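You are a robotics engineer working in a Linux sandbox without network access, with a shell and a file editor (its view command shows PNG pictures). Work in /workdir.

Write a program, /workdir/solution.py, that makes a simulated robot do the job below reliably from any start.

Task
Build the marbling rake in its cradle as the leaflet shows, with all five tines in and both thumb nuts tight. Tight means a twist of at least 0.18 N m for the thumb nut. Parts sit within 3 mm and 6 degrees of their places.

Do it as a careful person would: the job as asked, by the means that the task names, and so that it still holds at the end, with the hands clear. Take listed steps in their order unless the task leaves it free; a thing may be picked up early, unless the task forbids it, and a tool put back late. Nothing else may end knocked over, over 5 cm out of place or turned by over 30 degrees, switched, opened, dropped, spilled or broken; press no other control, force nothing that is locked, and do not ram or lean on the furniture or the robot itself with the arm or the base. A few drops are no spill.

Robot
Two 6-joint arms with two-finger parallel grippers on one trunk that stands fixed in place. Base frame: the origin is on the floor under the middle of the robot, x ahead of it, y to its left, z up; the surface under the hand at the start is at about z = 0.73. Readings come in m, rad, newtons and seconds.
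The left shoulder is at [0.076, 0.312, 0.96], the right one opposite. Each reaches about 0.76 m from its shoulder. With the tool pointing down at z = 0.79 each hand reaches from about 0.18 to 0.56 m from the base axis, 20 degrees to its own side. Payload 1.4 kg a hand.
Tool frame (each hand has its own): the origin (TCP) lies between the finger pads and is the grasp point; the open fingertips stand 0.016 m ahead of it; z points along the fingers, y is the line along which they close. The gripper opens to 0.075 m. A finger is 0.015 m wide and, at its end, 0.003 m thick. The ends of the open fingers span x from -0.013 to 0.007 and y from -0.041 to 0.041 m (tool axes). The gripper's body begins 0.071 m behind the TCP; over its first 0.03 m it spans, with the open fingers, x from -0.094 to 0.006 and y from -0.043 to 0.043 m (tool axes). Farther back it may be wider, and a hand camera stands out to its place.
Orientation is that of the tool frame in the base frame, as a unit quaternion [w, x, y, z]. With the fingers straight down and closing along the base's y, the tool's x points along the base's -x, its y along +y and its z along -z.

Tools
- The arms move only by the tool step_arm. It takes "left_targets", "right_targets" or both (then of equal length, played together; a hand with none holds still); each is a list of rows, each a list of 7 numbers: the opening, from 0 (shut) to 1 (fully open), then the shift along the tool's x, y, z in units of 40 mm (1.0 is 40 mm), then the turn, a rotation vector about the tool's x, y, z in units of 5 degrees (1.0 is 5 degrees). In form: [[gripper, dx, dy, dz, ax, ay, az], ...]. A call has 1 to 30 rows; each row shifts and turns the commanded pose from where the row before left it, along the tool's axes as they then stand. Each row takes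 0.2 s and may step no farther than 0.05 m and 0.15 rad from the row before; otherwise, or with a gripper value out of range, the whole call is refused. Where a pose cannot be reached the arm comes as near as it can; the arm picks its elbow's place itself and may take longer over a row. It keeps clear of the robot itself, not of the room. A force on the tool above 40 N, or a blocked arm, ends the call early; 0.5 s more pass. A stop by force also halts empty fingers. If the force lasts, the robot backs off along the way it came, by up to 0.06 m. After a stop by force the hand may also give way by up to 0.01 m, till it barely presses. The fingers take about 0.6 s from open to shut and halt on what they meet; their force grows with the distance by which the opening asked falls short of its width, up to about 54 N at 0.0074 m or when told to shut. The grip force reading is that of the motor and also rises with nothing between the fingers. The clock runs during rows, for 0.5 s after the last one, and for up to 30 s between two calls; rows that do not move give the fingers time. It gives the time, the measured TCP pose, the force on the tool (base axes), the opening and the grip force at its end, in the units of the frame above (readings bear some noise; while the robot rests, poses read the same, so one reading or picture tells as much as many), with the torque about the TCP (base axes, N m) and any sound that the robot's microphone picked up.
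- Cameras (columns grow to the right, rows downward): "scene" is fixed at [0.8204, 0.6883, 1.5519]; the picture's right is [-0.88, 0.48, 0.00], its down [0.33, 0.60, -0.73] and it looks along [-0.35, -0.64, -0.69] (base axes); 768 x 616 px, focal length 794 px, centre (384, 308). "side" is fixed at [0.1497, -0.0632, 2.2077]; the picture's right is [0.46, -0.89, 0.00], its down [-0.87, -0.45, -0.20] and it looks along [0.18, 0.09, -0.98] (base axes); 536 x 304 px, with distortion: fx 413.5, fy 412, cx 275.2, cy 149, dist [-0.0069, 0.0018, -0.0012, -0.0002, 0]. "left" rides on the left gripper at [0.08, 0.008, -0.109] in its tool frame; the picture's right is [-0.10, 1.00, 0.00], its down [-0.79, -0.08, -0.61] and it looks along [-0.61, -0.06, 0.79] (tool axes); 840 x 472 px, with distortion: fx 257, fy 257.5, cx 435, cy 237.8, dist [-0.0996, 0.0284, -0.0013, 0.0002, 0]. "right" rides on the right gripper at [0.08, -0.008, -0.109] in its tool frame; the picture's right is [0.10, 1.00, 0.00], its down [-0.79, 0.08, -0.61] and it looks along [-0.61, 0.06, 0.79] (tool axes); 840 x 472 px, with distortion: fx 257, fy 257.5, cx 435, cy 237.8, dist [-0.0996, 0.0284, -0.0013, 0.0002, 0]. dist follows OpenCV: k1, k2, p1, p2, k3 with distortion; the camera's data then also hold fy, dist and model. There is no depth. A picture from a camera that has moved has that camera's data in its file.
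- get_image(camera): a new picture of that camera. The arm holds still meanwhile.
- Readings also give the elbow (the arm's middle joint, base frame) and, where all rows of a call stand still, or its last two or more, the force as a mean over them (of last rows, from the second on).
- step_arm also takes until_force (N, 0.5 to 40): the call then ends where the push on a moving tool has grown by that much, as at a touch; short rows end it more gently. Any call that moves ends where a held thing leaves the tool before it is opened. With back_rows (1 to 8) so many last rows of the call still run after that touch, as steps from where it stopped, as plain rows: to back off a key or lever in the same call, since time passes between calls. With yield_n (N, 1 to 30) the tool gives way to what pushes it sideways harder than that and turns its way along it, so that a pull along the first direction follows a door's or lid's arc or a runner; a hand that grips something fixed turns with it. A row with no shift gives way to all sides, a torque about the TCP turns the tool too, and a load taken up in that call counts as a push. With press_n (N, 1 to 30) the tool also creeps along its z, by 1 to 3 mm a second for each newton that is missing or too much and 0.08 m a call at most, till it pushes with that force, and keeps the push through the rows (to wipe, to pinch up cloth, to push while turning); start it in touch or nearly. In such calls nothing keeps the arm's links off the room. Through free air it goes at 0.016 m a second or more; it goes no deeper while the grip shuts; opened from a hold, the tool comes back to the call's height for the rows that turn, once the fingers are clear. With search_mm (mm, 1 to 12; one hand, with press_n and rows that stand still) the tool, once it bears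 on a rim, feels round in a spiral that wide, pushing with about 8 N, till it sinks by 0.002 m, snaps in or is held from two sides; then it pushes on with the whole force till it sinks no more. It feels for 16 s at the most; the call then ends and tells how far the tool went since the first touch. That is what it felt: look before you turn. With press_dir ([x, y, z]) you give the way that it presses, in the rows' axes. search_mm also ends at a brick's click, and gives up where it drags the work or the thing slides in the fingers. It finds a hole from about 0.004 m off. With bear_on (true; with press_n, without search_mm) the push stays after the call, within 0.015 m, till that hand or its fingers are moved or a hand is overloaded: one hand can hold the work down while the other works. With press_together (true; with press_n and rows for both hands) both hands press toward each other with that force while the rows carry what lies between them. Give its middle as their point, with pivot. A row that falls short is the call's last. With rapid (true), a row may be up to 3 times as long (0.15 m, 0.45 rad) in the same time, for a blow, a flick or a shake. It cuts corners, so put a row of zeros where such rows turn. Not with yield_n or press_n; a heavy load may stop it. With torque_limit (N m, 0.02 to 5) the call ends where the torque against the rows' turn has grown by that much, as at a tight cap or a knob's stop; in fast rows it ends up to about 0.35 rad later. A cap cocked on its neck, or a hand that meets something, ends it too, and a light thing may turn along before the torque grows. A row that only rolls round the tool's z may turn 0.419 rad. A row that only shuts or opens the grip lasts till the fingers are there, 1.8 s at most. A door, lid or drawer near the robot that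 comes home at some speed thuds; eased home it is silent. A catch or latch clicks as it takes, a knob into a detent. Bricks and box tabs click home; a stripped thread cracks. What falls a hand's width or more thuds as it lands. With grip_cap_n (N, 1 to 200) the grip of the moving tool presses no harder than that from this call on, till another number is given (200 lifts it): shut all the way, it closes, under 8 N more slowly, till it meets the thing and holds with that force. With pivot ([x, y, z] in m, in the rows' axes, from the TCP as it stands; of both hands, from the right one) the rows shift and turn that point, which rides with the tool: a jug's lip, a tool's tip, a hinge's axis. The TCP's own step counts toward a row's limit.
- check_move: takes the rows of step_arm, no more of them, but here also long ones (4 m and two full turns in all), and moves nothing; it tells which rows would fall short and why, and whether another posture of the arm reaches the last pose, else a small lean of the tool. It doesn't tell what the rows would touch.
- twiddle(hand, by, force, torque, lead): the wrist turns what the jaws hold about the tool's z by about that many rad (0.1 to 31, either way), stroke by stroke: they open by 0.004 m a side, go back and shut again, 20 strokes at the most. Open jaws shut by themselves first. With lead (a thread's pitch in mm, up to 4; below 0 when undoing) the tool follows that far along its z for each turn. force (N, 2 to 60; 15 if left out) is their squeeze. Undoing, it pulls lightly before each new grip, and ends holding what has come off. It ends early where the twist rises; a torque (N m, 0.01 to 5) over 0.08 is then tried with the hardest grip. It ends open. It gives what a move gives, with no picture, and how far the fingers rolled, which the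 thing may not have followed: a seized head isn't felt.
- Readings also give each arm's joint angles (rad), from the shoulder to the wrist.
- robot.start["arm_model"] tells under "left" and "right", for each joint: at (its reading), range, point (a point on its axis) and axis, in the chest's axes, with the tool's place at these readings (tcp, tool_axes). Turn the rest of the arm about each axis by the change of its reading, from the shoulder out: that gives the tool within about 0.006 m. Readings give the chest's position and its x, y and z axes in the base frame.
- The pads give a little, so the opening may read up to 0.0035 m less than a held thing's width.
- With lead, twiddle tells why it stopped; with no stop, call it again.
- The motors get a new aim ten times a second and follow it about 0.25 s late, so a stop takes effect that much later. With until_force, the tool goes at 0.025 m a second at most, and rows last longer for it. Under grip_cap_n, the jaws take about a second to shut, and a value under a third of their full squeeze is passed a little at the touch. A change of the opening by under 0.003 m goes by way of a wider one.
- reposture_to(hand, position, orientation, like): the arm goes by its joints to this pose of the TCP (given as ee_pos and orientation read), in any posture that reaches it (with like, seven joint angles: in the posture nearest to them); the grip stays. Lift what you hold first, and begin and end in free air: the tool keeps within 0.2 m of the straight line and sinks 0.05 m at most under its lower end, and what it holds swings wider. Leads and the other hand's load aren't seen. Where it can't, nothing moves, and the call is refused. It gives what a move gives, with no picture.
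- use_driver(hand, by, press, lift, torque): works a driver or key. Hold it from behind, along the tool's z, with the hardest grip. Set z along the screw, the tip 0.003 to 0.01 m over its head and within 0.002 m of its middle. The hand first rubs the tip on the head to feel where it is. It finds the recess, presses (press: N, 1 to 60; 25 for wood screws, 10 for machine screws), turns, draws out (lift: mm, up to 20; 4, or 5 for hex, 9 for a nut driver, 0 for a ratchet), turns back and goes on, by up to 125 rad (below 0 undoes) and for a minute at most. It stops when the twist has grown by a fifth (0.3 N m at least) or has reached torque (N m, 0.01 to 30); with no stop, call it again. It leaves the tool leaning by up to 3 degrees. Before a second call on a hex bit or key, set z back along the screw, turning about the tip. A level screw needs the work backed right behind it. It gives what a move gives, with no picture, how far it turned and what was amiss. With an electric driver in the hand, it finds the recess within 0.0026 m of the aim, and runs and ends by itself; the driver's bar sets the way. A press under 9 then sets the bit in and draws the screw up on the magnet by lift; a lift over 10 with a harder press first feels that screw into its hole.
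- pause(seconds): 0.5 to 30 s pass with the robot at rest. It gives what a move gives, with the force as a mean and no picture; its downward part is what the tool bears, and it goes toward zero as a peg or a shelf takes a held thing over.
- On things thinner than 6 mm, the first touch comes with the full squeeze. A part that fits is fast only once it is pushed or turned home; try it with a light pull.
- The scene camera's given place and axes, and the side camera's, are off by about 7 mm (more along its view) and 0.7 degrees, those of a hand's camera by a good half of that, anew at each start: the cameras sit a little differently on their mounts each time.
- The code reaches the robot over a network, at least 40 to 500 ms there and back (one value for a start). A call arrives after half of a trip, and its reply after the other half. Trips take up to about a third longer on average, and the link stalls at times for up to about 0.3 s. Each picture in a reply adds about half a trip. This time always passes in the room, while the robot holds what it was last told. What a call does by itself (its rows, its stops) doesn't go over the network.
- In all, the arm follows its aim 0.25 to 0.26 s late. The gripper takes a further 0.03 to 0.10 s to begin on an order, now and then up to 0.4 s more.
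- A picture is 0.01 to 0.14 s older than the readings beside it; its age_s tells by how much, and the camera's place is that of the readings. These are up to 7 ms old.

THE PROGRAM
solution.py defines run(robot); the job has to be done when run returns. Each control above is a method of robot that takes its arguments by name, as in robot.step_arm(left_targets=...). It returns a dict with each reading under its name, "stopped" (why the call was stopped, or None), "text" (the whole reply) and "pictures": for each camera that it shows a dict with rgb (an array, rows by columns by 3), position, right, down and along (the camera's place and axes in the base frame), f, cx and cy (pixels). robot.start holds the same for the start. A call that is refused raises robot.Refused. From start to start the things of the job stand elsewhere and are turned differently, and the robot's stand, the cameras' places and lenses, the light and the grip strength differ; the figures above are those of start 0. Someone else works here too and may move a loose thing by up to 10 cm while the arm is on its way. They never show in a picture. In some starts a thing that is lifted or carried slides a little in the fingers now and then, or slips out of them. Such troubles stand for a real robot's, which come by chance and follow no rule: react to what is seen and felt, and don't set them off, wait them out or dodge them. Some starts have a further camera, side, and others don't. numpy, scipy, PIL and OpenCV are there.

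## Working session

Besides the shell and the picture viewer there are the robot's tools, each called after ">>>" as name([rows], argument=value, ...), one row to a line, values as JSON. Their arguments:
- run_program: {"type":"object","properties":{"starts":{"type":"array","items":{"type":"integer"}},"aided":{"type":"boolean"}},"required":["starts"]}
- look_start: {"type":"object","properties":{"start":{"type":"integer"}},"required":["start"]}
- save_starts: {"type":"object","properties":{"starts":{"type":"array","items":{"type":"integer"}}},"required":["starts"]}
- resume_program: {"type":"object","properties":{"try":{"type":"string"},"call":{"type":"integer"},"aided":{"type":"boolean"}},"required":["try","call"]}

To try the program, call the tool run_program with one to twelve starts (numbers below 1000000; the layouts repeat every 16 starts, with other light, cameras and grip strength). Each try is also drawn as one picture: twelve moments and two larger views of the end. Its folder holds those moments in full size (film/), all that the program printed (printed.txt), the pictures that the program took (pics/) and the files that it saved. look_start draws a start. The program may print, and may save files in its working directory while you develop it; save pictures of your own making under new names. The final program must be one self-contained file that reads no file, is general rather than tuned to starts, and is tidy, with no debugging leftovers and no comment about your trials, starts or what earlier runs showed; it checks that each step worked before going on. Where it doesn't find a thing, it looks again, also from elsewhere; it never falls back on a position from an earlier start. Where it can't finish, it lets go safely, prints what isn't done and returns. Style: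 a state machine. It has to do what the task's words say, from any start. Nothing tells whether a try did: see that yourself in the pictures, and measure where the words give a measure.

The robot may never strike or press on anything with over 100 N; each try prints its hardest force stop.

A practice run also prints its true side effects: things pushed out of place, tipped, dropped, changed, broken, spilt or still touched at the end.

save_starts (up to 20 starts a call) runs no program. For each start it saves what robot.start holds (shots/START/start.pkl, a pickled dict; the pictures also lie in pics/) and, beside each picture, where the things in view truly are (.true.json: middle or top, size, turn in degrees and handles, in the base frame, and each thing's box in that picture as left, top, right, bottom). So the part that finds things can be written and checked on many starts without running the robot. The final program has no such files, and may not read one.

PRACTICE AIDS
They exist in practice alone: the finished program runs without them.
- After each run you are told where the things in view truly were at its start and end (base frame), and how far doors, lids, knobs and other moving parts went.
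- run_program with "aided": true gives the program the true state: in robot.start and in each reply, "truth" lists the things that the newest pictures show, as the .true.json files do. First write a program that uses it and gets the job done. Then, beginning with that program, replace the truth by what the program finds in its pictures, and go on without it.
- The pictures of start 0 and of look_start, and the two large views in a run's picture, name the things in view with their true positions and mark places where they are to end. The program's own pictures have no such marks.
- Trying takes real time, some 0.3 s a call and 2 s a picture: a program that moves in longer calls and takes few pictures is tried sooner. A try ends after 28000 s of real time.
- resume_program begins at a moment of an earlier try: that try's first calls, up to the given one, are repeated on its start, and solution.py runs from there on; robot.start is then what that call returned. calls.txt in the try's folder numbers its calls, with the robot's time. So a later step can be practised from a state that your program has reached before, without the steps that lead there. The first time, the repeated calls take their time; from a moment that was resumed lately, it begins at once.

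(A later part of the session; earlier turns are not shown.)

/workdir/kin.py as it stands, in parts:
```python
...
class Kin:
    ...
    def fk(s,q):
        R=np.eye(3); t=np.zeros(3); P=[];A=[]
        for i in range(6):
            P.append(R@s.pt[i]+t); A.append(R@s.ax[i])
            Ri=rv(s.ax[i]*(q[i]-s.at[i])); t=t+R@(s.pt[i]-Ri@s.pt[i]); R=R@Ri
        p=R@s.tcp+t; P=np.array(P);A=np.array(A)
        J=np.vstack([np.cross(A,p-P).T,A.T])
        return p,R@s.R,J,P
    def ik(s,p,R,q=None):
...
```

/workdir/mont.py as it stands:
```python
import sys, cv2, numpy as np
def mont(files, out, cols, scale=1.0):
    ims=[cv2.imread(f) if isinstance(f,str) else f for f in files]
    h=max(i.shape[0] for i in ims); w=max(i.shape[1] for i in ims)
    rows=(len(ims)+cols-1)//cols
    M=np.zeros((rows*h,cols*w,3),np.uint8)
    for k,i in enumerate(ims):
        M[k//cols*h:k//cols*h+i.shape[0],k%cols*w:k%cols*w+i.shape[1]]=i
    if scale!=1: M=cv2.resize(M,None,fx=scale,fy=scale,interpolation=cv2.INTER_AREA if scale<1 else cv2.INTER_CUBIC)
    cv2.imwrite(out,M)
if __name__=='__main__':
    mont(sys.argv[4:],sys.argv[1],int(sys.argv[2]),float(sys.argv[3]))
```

```bash
cd /workdir; ls -R runs/003_start0 | head -50; head -c 9000 runs/003_start0/printed.txt | cut -c1-230; head -8 runs/003_start0/calls.txt | cut -c1-300
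```

```text
runs/003_start0:
calls.txt
film
film.png
log.pkl
pics
printed.txt
solution.py

runs/003_start0/film:
00_0s.png
01_6s.png
02_16s.png
03_21s.png
04_27s.png
05_32s.png
06_42s.png
07_47s.png
08_52s.png
09_57s.png
10_63s.png
11_68s.png

runs/003_start0/pics:
000_left.json
000_left.png
000_right.json
000_right.png
000_scene.json
000_scene.png
000_side.json
000_side.png
006_left.json
006_left.png
008_left.json
008_left.png
010_left.json
010_left.png
069_left.json
069_left.png
071_left.json
071_left.png
073_scene.json
073_scene.png
075_left.json
075_left.png
['Refused', '_answer', '_n', 'start']
a left t 2.7 cmd [0.4  0.25 0.98] err mm [-3.8  0.   0.5] deg [-0.24  0.13  0.09] q [0.14, 0.267, 0.0, 1.503, 1.199, 1.59, 0.138] F [1.3, 0.7, 0.6] [-0.07, 0.09, -0.1] 0.075 None [] real 2.1
time_s: 2.7
left_ee_pos: [0.3962, 0.25, 0.9805]
left_orientation: [0.086, -0.001, 0.996, -0.002]
left_ft_force: [1.3, 0.7, 0.6]
left_torque: [-0.07, 0.09, -0.1]
left_width: 0.075
left_grasp_force: 0.0
left_joint angles: [0.14, 0.267, 0.0, 1.503, 1.199, 1.59, 0.138]
left_elbow: [0.1491, 0.287, 1.2151]
right_ee_pos: [0.2697, -0.4506, 0.9947]
right_orientation: [-0.002, 0.003, 1.0, -0.005]
right_ft_force: [0.2, 0.4, 0.5]
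right_torque: [-0.02, 0.0, -0.02]
right_width: 0.075
right_grasp_force: 0.0
right_joint angles: [-0.529, 0.086, 0.0, 1.679, 1.374, 1.581, -0.525]
right_elbow: [0.097, -0.321, 1.2229]
left joints allow a turn about the tool's z of: [2.269, -1.92]
chest position: [-0.0001, 0.0001, 0.96]
chest axes: [[1.0, 0.0, -0.0001], [0.0, 1.0, 0.0], [0.0001, 0.0, 1.0]]
still left t 3.7 cmd [0.4  0.25 0.98] err mm [-3.7 -0.2  0.4] deg [-0.34  0.24 -0.03] q [0.14, 0.269, 0.0, 1.503, 1.199, 1.588, 0.138] F [-2.5, 0.3, -0.7] [-0.03, 0.05, -0.04] 0.075 None [] real 0.7
still left t 4.7 cmd [0.4  0.25 0.98] err mm [-3.7 -0.2  0.4] deg [-0.34  0.13 -0.03] q [0.14, 0.269, 0.0, 1.503, 1.199, 1.588, 0.138] F [-2.5, 0.8, -0.1] [-0.06, 0.06, -0.04] 0.075 None [] real 0.6
still left t 5.7 cmd [0.4  0.25 0.98] err mm [-3.7 -0.3  0.4] deg [-0.34  0.13 -0.03] q [0.14, 0.269, 0.0, 1.503, 1.199, 1.588, 0.138] F [-2.6, 1.6, -0.4] [-0.07, 0.09, -0.03] 0.075 None [] real 0.7
pic over ['stopped', 'text', 'taken', 'pictures'] real 2.1
taken
b left t 8.5 cmd [0.5  0.1  0.95] err mm [-3.6  3.3  2.7] deg [-0.37  0.24  0.58] q [0.426, 0.585, 0.0, 1.19, 0.934, 1.6, 0.082] F [-8.9, 4.4, -2.7] [-0.05, 0.04, 0.02] 0.075 None [] real 2.0
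pic b ['stopped', 'text', 'taken', 'pictures'] real 1.6
c left t 10.6 cmd [0.555 0.03  0.87 ] err mm [-2.3  3.2  2.5] deg [ 0.15  0.8  -0.43] q [0.559, 0.831, 0.0, 1.157, 0.581, 1.894, 0.454] F [-9.4, 7.0, -1.1] [-0.01, 0.1, -0.12] 0.075 None [] real 1.4
pic c ['stopped', 'text', 'taken', 'pictures'] real 1.8
h0 left t 12.2 cmd [0.557 0.03  0.87 ] err mm [-2.4  1.9  4. ] deg [-0.1   0.44 -0.4 ] q [0.559, 0.834, 0.0, 1.147, 0.579, 1.897, 0.456] F [1.0, 1.8, -0.1] [0.0, 0.07, -0.09] 0.075 None [] real 1.5
h0 left t 13.2 cmd [0.559 0.03  0.87 ] err mm [-1.4  1.3  3.4] deg [-0.18 -0.03 -0.18] q [0.559, 0.843, 0.0, 1.138, 0.574, 1.901, 0.456] F [-6.5, 5.0, -0.2] [-0.03, 0.02, -0.05] 0.075 None [] real 0.8
h0 left t 14.2 cmd [0.561 0.03  0.87 ] err mm [-0.4 -0.2  5.1] deg [-0.36 -0.43 -0.  ] q [0.557, 0.85, 0.0, 1.122, 0.576, 1.901, 0.456] F [-4.4, 3.3, -0.1] [-0.06, 0.01, -0.06] 0.075 None [] real 0.8
h0 left t 15.2 cmd [0.563 0.03  0.87 ] err mm [-0.  -0.3  5.6] deg [-0.36 -0.54 -0.  ] q [0.555, 0.859, 0.0, 1.105, 0.581, 1.899, 0.456] F [-9.2, 6.3, -0.7] [-0.08, -0.04, 0.0] 0.075 None [] real 0.8
h0 left t 16.2 cmd [0.561 0.03  0.87 ] err mm [ 1.9 -1.   6. ] deg [-0.47 -0.54 -0.04] q [0.557, 0.859, 0.0, 1.103, 0.583, 1.901, 0.456] F [1.5, -1.2, 1.8] [-0.03, 0.04, 0.01] 0.075 None [] real 0.9
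h0 left t 17.3 cmd [0.559 0.03  0.87 ] err mm [ 1.4 -0.6  2.4] deg [-0.18 -0.07 -0.18] q [0.559, 0.859, 0.0, 1.114, 0.581, 1.901, 0.456] F [0.3, 0.7, 0.8] [0.03, 0.03, -0.06] 0.075 None [] real 1.2
h0 left t 18.3 cmd [0.557 0.03  0.87 ] err mm [ 0.3  0.9 -2.3] deg [ 0.18  0.55 -0.18] q [0.559, 0.859, 0.0, 1.129, 0.578, 1.901, 0.456] F [4.1, -2.6, 0.7] [0.02, 0.02, -0.05] 0.075 None [] real 1.0
h0 left t 19.3 cmd [0.555 0.03  0.87 ] err mm [ 0.4  2.  -6.2] deg [ 0.44  0.91 -0.21] q [0.559, 0.857, 0.0, 1.143, 0.572, 1.901, 0.457] F [9.6, -5.7, 0.9] [-0.01, 0.12, -0.05] 0.075 None [] real 1.0
h0 left t 20.4 cmd [0.553 0.03  0.87 ] err mm [-0.4  3.  -9.5] deg [ 0.55  1.17 -0.18] q [0.56, 0.853, 0.0, 1.161, 0.565, 1.901, 0.457] F [0.5, 1.3, -0.2] [-0.02, 0.01, -0.12] 0.075 None [] real 0.8
h0 left t 21.4 cmd [0.551 0.03  0.87 ] err mm [ 0.7  1.8 -8.6] deg [ 0.55  1.17 -0.18] q [0.564, 0.85, 0.0, 1.166, 0.564, 1.902, 0.461] F [6.3, -3.1, -0.2] [0.03, 0.08, -0.02] 0.075 None [] real 0.8
h0 left t 22.6 cmd [0.549 0.03  0.87 ] err mm [-0.1  3.  -8.6] deg [ 0.55  1.17 -0.18] q [0.564, 0.838, 0.0, 1.187, 0.555, 1.902, 0.461] F [4.0, -0.9, -0.3] [0.0, 0.08, -0.08] 0.075 None [] real 1.5
h0 left t 23.6 cmd [0.547 0.03  0.87 ] err mm [-0.2  2.2 -9.2] deg [ 0.55  1.06 -0.18] q [0.567, 0.831, 0.0, 1.199, 0.55, 1.904, 0.463] F [6.9, -4.5, -0.9] [0.05, 0.07, -0.07] 0.075 None [] real 0.8
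h0 left t 24.6 cmd [0.549 0.03  0.87 ] err mm [-2.3  2.3 -9.4] deg [ 0.65  1.17 -0.14] q [0.567, 0.831, 0.0, 1.199, 0.55, 1.904, 0.463] F [2.9, -0.5, -1.3] [-0.02, 0.0, -0.08] 0.075 None [] real 0.9
h0 left t 25.6 cmd [0.551 0.03  0.87 ] err mm [-3.6  2.5 -8.7] deg [ 0.55  1.02 -0.18] q [0.567, 0.831, 0.0, 1.197, 0.55, 1.904, 0.463] F [-2.7, 2.6, -1.7] [-0.05, 0.0, -0.11] 0.075 None [] real 0.6
h0 left t 26.7 cmd [0.553 0.03  0.87 ] err mm [-1.4  1.5 -3. ] deg [0.11 0.3  0.04] q [0.564, 0.831, 0.0, 1.18, 0.552, 1.904, 0.463] F [-2.1, 1.3, -0.9] [-0.05, -0.02, 0.02] 0.075 None [] real 0.7
h0 left t 27.7 cmd [0.555 0.03  0.87 ] err mm [-0.6 -0.3  2.2] deg [-0.22 -0.17 -0.07] q [0.564, 0.833, 0.0, 1.164, 0.557, 1.904, 0.463] F [-7.8, 5.3, -1.6] [-0.08, -0.05, -0.03] 0.075 None [] real 1.5
h1 left t 28.7 cmd [0.555 0.032 0.87 ] err mm [ 0.3 -1.7  2.3] deg [-0.25 -0.28  0.03] q [0.562, 0.833, 0.0, 1.164, 0.557, 1.904, 0.463] F [0.2, -0.6, 1.8] [-0.02, -0.02, 0.03] 0.075 None [] real 0.9
h1 left t 29.7 cmd [0.555 0.034 0.87 ] err mm [-0.1 -3.1  1.6] deg [-0.25 -0.17  0.03] q [0.562, 0.831, 0.0, 1.166, 0.555, 1.904, 0.463] F [2.4, -2.9, 1.8] [0.02, 0.05, 0.01] 0.075 None [] real 0.9
h1 left t 30.8 cmd [0.555 0.036 0.87 ] err mm [-0.7 -3.4  0.3] deg [-0.04 -0.07  0.11] q [0.56, 0.833, 0.0, 1.169, 0.555, 1.904, 0.459] F [-0.2, -1.2, 0.7] [0.0, 0.08, 0.05] 0.075 None [] real 0.9
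h1 left t 31.8 cmd [0.555 0.038 0.87 ] err mm [-1.3 -2.8 -2.6] deg [0.18 0.3  0.18] q [0.557, 0.831, 0.0, 1.18, 0.552, 1.904, 0.457] F [4.5, -3.7, 0.8] [0.04, 0.02, 0.08] 0.075 None [] real 0.9
h1 left t 32.9 cmd [0.555 0.036 0.87 ] err mm [-1.4 -0.9 -2.8] deg [0.29 0.3  0.22] q [0.557, 0.831, 0.0, 1.182, 0.552, 1.904, 0.459] F [1.3, -1.3, 0.2] [-0.01, 0.05, 0.06] 0.075 None [] real 1.4
h1 left t 33.9 cmd [0.555 0.034 0.87 ] err mm [-2.1  0.3 -3.1] deg [0.22 0.3  0.07] q [0.559, 0.831, 0.0, 1.182, 0.552, 1.904, 0.459] F [-4.3, 2.6, -0.9] [-0.03, -0.03, 0.0] 0.075 None [] real 0.8
h1 left t 34.9 cmd [0.555 0.032 0.87 ] err mm [-1.4  0.6 -1. ] deg [ 0.15  0.08 -0.07] q [0.56, 0.831, 0.0, 1.173, 0.553, 1.904, 0.459] F [-4.2, 2.3, 0.1] [0.0, 0.04, -0.01] 0.075 None [] real 0.8
h1 left t 35.9 cmd [0.555 0.03  0.87 ] err mm [-0.3  1.1  1.6] deg [-0.11 -0.17 -0.04] q [0.562, 0.833, 0.0, 1.164, 0.559, 1.904, 0.459] F [-10.0, 6.7, -1.7] [-0.03, -0.04, -0.05] 0.075 None [] real 0.9
h1 left t 36.9 cmd [0.555 0.028 0.87 ] err mm [0.9 1.9 4.5] deg [-0.22 -0.43 -0.07] q [0.562, 0.833, 0.0, 1.154, 0.564, 1.904, 0.461] F [-6.6, 4.3, -1.0] [-0.07, -0.04, -0.05] 0.075 None [] real 0.9
h1 left t 37.9 cmd [0.555 0.026 0.87 ] err mm [1.1 1.9 5.2] deg [-0.33 -0.43 -0.11] q [0.565, 0.836, 0.0, 1.145, 0.567, 1.904, 0.463] F [-5.9, 4.8, -1.1] [-0.04, -0.04, -0.04] 0.075 None [] real 1.5
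h1 left t 39.0 cmd [0.555 0.024 0.87 ] err mm [1.3 1.8 5.2] deg [-0.33 -0.43 -0.11] q [0.569, 0.843, 0.0, 1.133, 0.574, 1.906, 0.464] F [-1.6, 1.4, -0.6] [-0.03, 0.03, -0.09] 0.075 None [] real 0.8
h1 left t 40.0 cmd [0.555 0.022 0.87 ] err mm [0.4 1.2 4.2] deg [-0.29 -0.28 -0.22] q [0.574, 0.848, 0.0, 1.126, 0.578, 1.908, 0.468] F [-6.2, 4.6, -0.3] [-0.04, -0.06, -0.08] 0.075 None [] real 0.8
h1 left t 41.0 cmd [0.555 0.024 0.87 ] err mm [ 0.8 -0.3  4.7] deg [-0.33 -0.43 -0.11] q [0.572, 0.848, 0.0, 1.124, 0.578, 1.908, 0.468] F [2.3, -1.2, 0.2] [-0.01, 0.0, -0.04] 0.075 None [] real 0.8
h1 left t 42.0 cmd [0.555 0.026 0.87 ] err mm [ 1.1 -1.7  4.4] deg [-0.29 -0.28 -0.22] q [0.571, 0.848, 0.0, 1.124, 0.579, 1.908, 0.468] F [2.2, -0.8, 1.1] [-0.03, 0.05, -0.03] 0.075 None [] real 0.8
h1 left t 43.0 cmd [0.555 0.028 0.87 ] err mm [ 0.8 -2.1  3. ] deg [-0.11 -0.07 -0.04] q [0.569, 0.848, 0.0, 1.129, 0.578, 1.908, 0.468] F [4.0, -2.7, 1.2] [0.0, 0.07, 0.0] 0.075 None [] real 1.6
h1 left t 44.0 cmd [0.555 0.03  0.87 ] err mm [-0.8 -2.5 -0.4] deg [0.11 0.19 0.04] q [0.567, 0.848, 0.0, 1.14, 0.576, 1.908, 0.468] F [4.0, -3.4, 0.4] [0.0, 0.06, 0.01] 0.075 None [] real 0.8
h2 left t 45.0 cmd [0.555 0.03  0.872] err mm [-0.9 -2.4 -2.3] deg [0.11 0.19 0.04] q [0.567, 0.848, 0.0, 1.14, 0.576, 1.908, 0.468] F [2.5, -2.3, 0.0] [-0.01, 0.05, 0.05] 0.075 None [] real 0.8
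h2 left t 46.0 cmd [0.555 0.03  0.874] err mm [-0.9 -2.4 -4.1] deg [0.11 0.19 0.04] q [0.567, 0.848, 0.0, 1.14, 0.576, 1.908, 0.468] F [0.4, -0.6, -0.8] [-0.03, -0.07, -0.02] 0.075 None [] real 0.8
h2 left t 47.0 cmd [0.555 0.03  0.876] err mm [-1.1 -2.2 -5.9] deg [0.11 0.19 0.0
1 2.7 s step_arm
2 3.7 s step_arm
3 4.7 s step_arm
4 5.7 s step_arm
5 6.0 s get_image
6 8.5 s step_arm
7 8.8 s get_image
8 10.6 s step_arm
```

View /workdir/runs/003_start0/film.png

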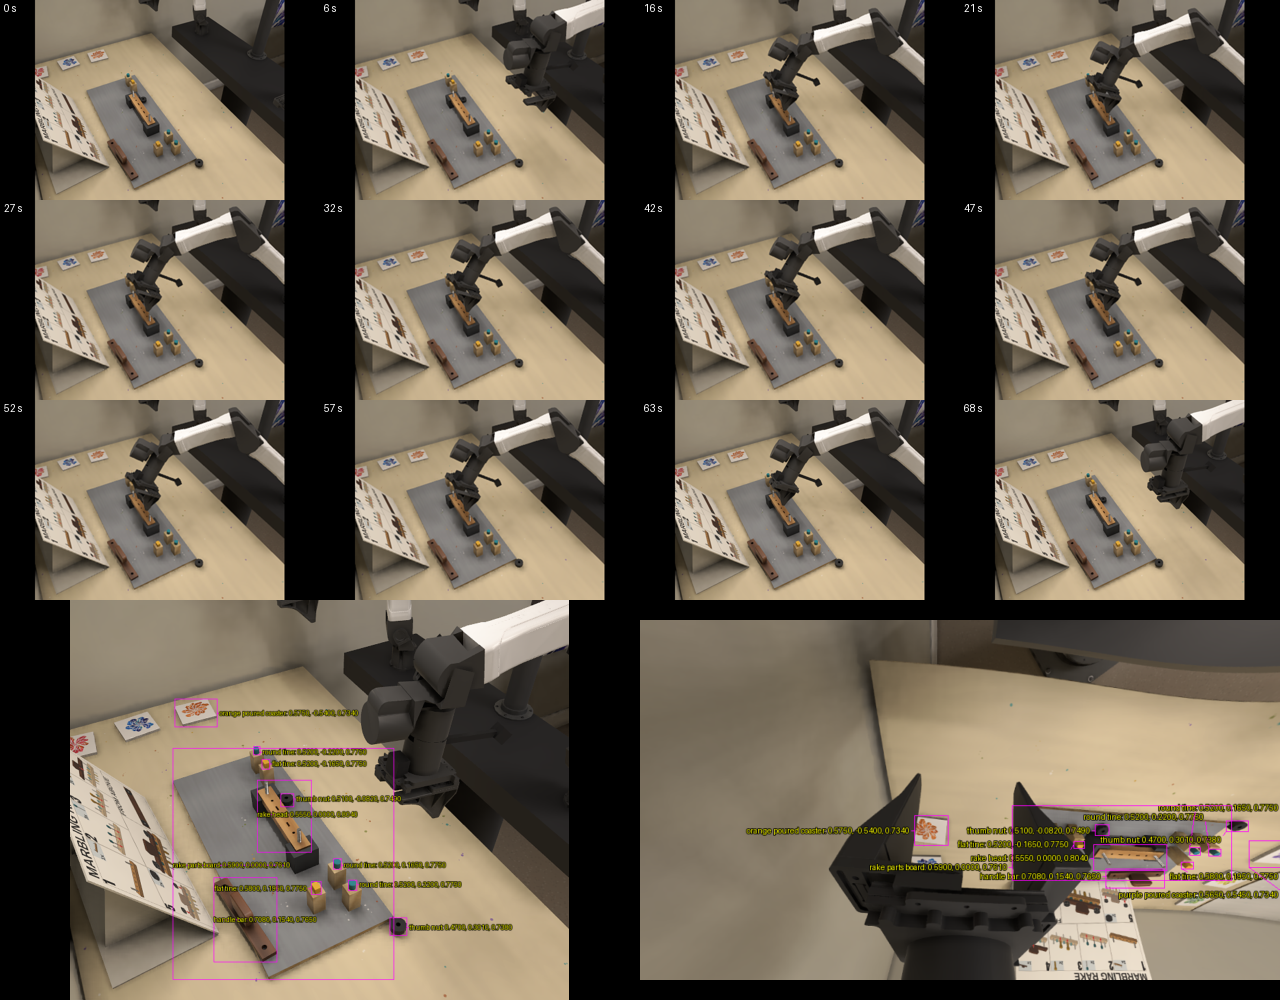

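```bash
cd /workdir; python3 mont.py v/a.png 2 1 runs/003_start0/pics/{008,010,071,075}_left.png
```

```text
(no output)
```

View /workdir/v/a.png

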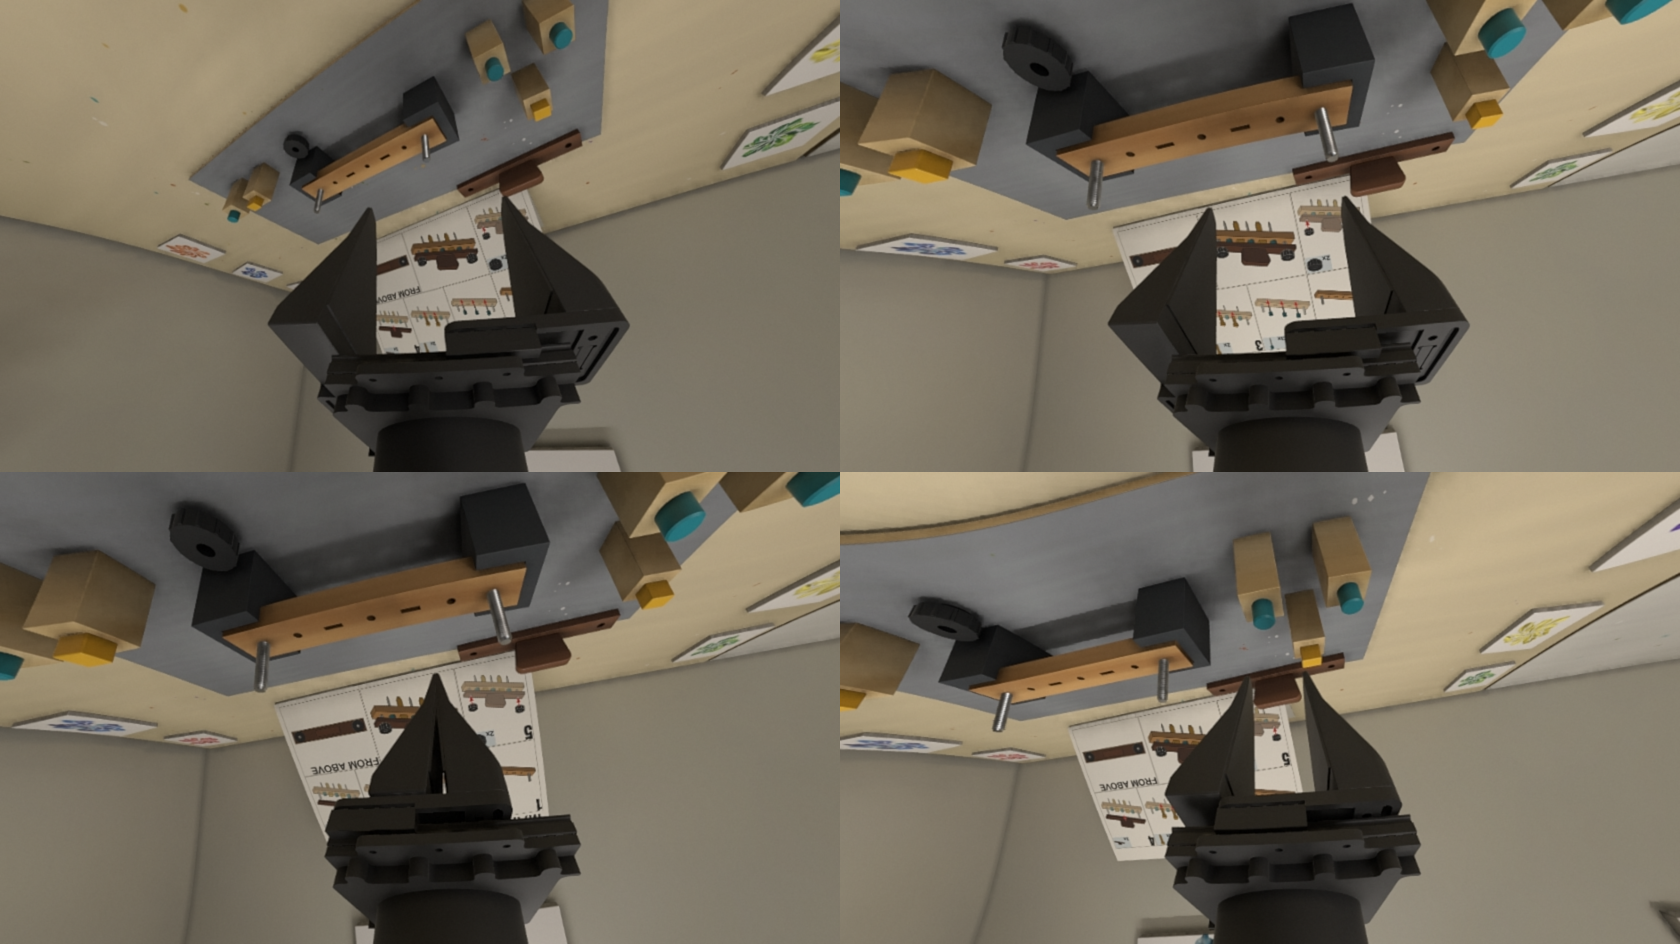

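```bash
cd /workdir; cat > an1.py <<'E'
import pickle, numpy as np
from kin import *
np.set_printoptions(suppress=True,linewidth=200,precision=2)
log=pickle.load(open('runs/003_start0/log.pkl','rb'))
s=pickle.load(open('shots/0/start.pkl','rb'))
K=Kin(s['arm_model']['left'])
qp=None
for e in log:
    if e['kind']!='go': print(e['rep']); continue
    q=np.array(e['rep']['left_joint angles'])[[0,1,3,4,5,6]]
    p,R,J,_=K.fk(q)
    qc,_=K.ik(e['p'],e['R'],q)
    print(e['tag'],'fkerr',(p-e['rep']['left_ee_pos'])*1000,'dqc',((qc-qp)*1000).round(0) if qp is not None else '','q-qc',((q-qc)*1000).round(0))
    qp=qc
E
python3 an1.py
```

```text
a fkerr [ 0.16 -0.27  0.22] dqc  q-qc [ -0. -14.  15.  -1.  -5.  -0.]
still fkerr [ 0.06 -0.4  -0.32] dqc [-0.  0. -0.  0. -0.  0.] q-qc [ -0. -12.  15.  -1.  -7.  -0.]
still fkerr [ 0.06 -0.4  -0.32] dqc [0. 0. 0. 0. 0. 0.] q-qc [ -0. -12.  15.  -1.  -7.  -0.]
still fkerr [ 0.06 -0.3  -0.32] dqc [0. 0. 0. 0. 0. 0.] q-qc [ -0. -12.  15.  -1.  -7.  -0.]
{'stopped': None, 'text': 'taken', 'taken': ''}
b fkerr [ 0.16  0.   -0.03] dqc [ 292.  322. -315. -269.   11.  -63.] q-qc [ -6. -18.  17.   3.  -6.   7.]
{'stopped': None, 'text': 'taken', 'taken': ''}
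c fkerr [-0.52 -0.3  -0.13] dqc [ 132.  238.  -18. -369.  300.  387.] q-qc [ -5. -10.   2.  19. -12.  -8.]
{'stopped': None, 'text': 'taken', 'taken': ''}
h0 fkerr [ 0.19 -0.14  0.48] dqc [ -2.   8. -14.   6.  -1.  -2.] q-qc [ -2. -14.   6.  11.  -8.  -4.]
h0 fkerr [-0.25 -0.36 -0.07] dqc [ -2.   8. -14.   6.  -1.  -2.] q-qc [ -0. -13.  11.   1.  -2.  -2.]
h0 fkerr [-0.06  0.47 -0.22] dqc [ -2.   8. -14.   6.  -1.  -2.] q-qc [ -0. -15.  10.  -3.  -1.  -0.]
h0 fkerr [ 0.1  -0.06 -0.28] dqc [ -2.   8. -15.   6.  -1.  -2.] q-qc [ -0. -14.   7.  -4.  -2.   1.]
h0 fkerr [-0.14 -0.1  -0.12] dqc [ 2. -8. 15. -6.  1.  2.] q-qc [-0. -6. -9.  4. -1. -0.]
h0 fkerr [-0.22 -0.23 -0.16] dqc [ 2. -8. 14. -6.  1.  2.] q-qc [ -0.   3. -13.   8.  -2.  -2.]
h0 fkerr [ 0.1   0.01 -0.36] dqc [ 2. -8. 14. -6.  1.  2.] q-qc [ -2.  10. -12.  10.  -4.  -4.]
h0 fkerr [0.11 0.04 0.39] dqc [ 2. -8. 14. -6.  1.  2.] q-qc [ -5.  16. -12.  10.  -5.  -5.]
h0 fkerr [0.16 0.1  0.36] dqc [ 2. -8. 14. -5.  1.  2.] q-qc [-6. 20. -8.  8. -6. -7.]
h0 fkerr [-0.66 -0.24 -0.5 ] dqc [ 2. -8. 14. -5.  1.  2.] q-qc [ -4.  25. -16.  12.  -6.  -5.]
h0 fkerr [-0.04 -0.07 -0.35] dqc [ 2. -8. 13. -5.  1.  2.] q-qc [-6. 20. -9.  9. -7. -7.]
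h0 fkerr [0.13 0.29 0.44] dqc [ 2. -7. 13. -5.  1.  2.] q-qc [ -5.  21. -10.   9.  -6.  -7.]
h0 fkerr [0.23 0.19 0.64] dqc [ -2.   7. -13.   5.  -1.  -2.] q-qc [-3. 13.  3.  4. -5. -5.]
h0 fkerr [-0.01 -0.31  0.62] dqc [ -2.   8. -13.   5.  -1.  -2.] q-qc [-1.  6. 15. -2. -4. -3.]
h0 fkerr [ 0.15 -0.09  0.55] dqc [ -2.   8. -14.   5.  -1.  -2.] q-qc [-2. -2. 11. -5. -3. -1.]
h0 fkerr [-0.11  0.1  -0.69] dqc [ -2.   8. -14.   5.  -1.  -2.] q-qc [ 0. -8.  9. -5. -2.  1.]
h1 fkerr [-0.47  0.49 -0.79] dqc [-3. -5. 10. -5. -2. -3.] q-qc [ 2. -2. -1.  0.  0.  4.]
h1 fkerr [ 0.   -0.15  0.49] dqc [-3. -5.  9. -5. -2. -3.] q-qc [ 5.  1. -8.  3.  2.  7.]
h1 fkerr [ 0.31 -0.17 -0.33] dqc [-3. -5.  9. -5. -2. -3.] q-qc [  6.   8. -14.   8.   4.   6.]
h1 fkerr [-0.08 -0.08  0.15] dqc [-3. -5.  9. -5. -2. -3.] q-qc [  7.  11. -12.  10.   6.   7.]
h1 fkerr [-0.44  0.22 -0.34] dqc [ 3.  5. -9.  5.  2.  3.] q-qc [ 3.  6. -1.  5.  4.  6.]
h1 fkerr [-0.27  0.03 -0.04] dqc [ 3.  5. -9.  5.  2.  3.] q-qc [2. 1. 8. 0. 2. 3.]
h1 fkerr [0.63 0.07 0.86] dqc [ 3.  5. -9.  5.  2.  3.] q-qc [-0. -4.  8. -4.  0. -0.]
h1 fkerr [-0.24  0.1  -0.29] dqc [  3.   5. -10.   5.   2.   3.] q-qc [-2. -8.  9. -3. -2. -3.]
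h1 fkerr [-0.13  0.38 -0.22] dqc [  3.   5. -10.   5.   2.   3.] q-qc [ -5. -13.   9.  -4.  -4.  -4.]
h1 fkerr [0.09 0.03 0.29] dqc [  3.   5. -10.   5.   2.   3.] q-qc [ -5. -15.   9.  -6.  -5.  -5.]
h1 fkerr [-0.21 -0.14  0.02] dqc [  3.   5. -10.   6.   2.   3.] q-qc [ -5. -14.   7.  -4.  -5.  -7.]
h1 fkerr [-0.11 -0.18  0.39] dqc [  3.   6. -10.   6.   2.   3.] q-qc [ -3. -14.  11.  -6.  -5.  -6.]
h1 fkerr [0.48 0.03 0.59] dqc [-3. -6. 10. -6. -2. -3.] q-qc [-2. -9. -2. -0. -3. -3.]
h1 fkerr [0.27 0.05 0.79] dqc [-3. -5. 10. -5. -2. -3.] q-qc [  1.  -3. -12.   6.  -1.   0.]
h1 fkerr [0.21 0.03 0.54] dqc [-3. -5. 10. -5. -2. -3.] q-qc [  2.   2. -16.  10.   0.   3.]
h1 fkerr [0.29 0.74 0.33] dqc [-3. -5. 10. -5. -2. -3.] q-qc [  3.   7. -15.  14.   2.   6.]
h2 fkerr [0.39 0.64 0.23] dqc [-0. -2. -5.  7. -0. -0.] q-qc [  3.   9. -10.   7.   2.   6.]
h2 fkerr [0.39 0.64 0.03] dqc [-0. -2. -5.  7. -0. -0.] q-qc [ 3. 11. -5.  0.  2.  6.]
h2 fkerr [ 0.21  0.67 -0.36] dqc [-0. -2. -5.  7. -0. -0.] q-qc [ 3. 12.  0. -4.  2.  6.]
h2 fkerr [-0.14  0.39  0.35] dqc [-0. -2. -5.  7. -0. -0.] q-qc [ 3. 12.  5. -4.  2.  4.]
h2 fkerr [ 0.08  0.25 -0.14] dqc [ 0.  2.  5. -7.  0.  0.] q-qc [ 3. 12.  0.  1.  2.  4.]
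h2 fkerr [ 0.08  0.26 -0.14] dqc [ 0.  2.  5. -7.  0.  0.] q-qc [ 3. 11. -5.  7.  2.  6.]
h2 fkerr [0.06 0.41 0.15] dqc [ 0.  2.  5. -7.  0.  0.] q-qc [  3.   9. -10.  12.   2.   4.]
h2 fkerr [0.56 0.19 0.18] dqc [-0.  2.  5. -7. -0.  0.] q-qc [  3.   7. -12.  10.   2.   6.]
h2 fkerr [0.49 0.36 0.45] dqc [-0.  2.  5. -7. -0. -0.] q-qc [  3.   6. -10.   9.   2.   6.]
h2 fkerr [0.21 0.25 0.25] dqc [-0.  2.  5. -7. -0.  0.] q-qc [  3.   4. -11.  11.   2.   6.]
h2 fkerr [ 0.51 -0.    0.9 ] dqc [-0.  2.  5. -7. -0.  0.] q-qc [  3.   2. -14.  13.   2.   6.]
h2 fkerr [ 0.13  0.4  -0.29] dqc [ 0.  2.  5. -7.  0.  0.] q-qc [  3.   2. -17.  14.   2.   6.]
h2 fkerr [0.49 0.2  0.7 ] dqc [-0. -2. -5.  7. -0. -0.] q-qc [  3.   2. -12.   8.   2.   6.]
h2 fkerr [0.49 0.1  0.6 ] dqc [-0. -2. -5.  7. -0. -0.] q-qc [ 3.  4. -8.  1.  2.  6.]
h2 fkerr [0.02 0.22 0.4 ] dqc [ 0. -2. -5.  7.  0.  0.] q-qc [ 3.  6. -3. -4.  2.  4.]
h2 fkerr [0.09 0.31 0.21] dqc [-0. -2. -5.  7. -0. -0.] q-qc [ 3.  7.  2. -5.  2.  4.]
{'stopped': None, 'text': 'taken', 'taken': ''}
shut fkerr [ 0.39 -0.06  0.23] dqc [ 0.  0. -0.  0.  0.  0.] q-qc [3. 7. 2. 2. 2. 4.]
{'stopped': None, 'text': 'taken', 'taken': ''}
{'stopped': None, 'text': 'taken', 'taken': ''}
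d fkerr [ 0.02 -0.02  0.24] dqc [-239. -330.  541. -213. -151. -193.] q-qc [ 7. 14. -5.  2. 11.  9.]
{'stopped': None, 'text': 'taken', 'taken': ''}
a fkerr [-0.07 -0.21 -0.39] dqc [-185. -230. -208.  851. -160. -131.] q-qc [ 7. 12. 11. -6.  9.  7.]
```

```bash
cd /workdir; cat > crop.py <<'E'
import sys, cv2, numpy as np
# crop.py out scale gamma file x0 y0 x1 y1 [rot]
out,sc,g,f=sys.argv[1],float(sys.argv[2]),float(sys.argv[3]),sys.argv[4]
x0,y0,x1,y1=map(int,sys.argv[5:9])
i=cv2.imread(f)[y0:y1,x0:x1]
i=(255*(i/255.)**g).astype(np.uint8)
i=cv2.resize(i,None,fx=sc,fy=sc,interpolation=cv2.INTER_CUBIC)
if len(sys.argv)>9: i=i[::-1,::-1]
cv2.imwrite(out,i)
E
python3 crop.py v/a.png 3 0.6 runs/003_start0/pics/010_left.png 140 0 680 230 r; python3 crop.py v/b.png 5 0.5 shots/2/pics/000_scene.png 380 0 600 200;  python3 crop.py v/c.png 3.3 0.5 shots/10/pics/000_scene.png 360 190 660 500; python3 mont.py v/b.png 2 0.8 v/b.png v/c.png
```

```text
(no output)
```

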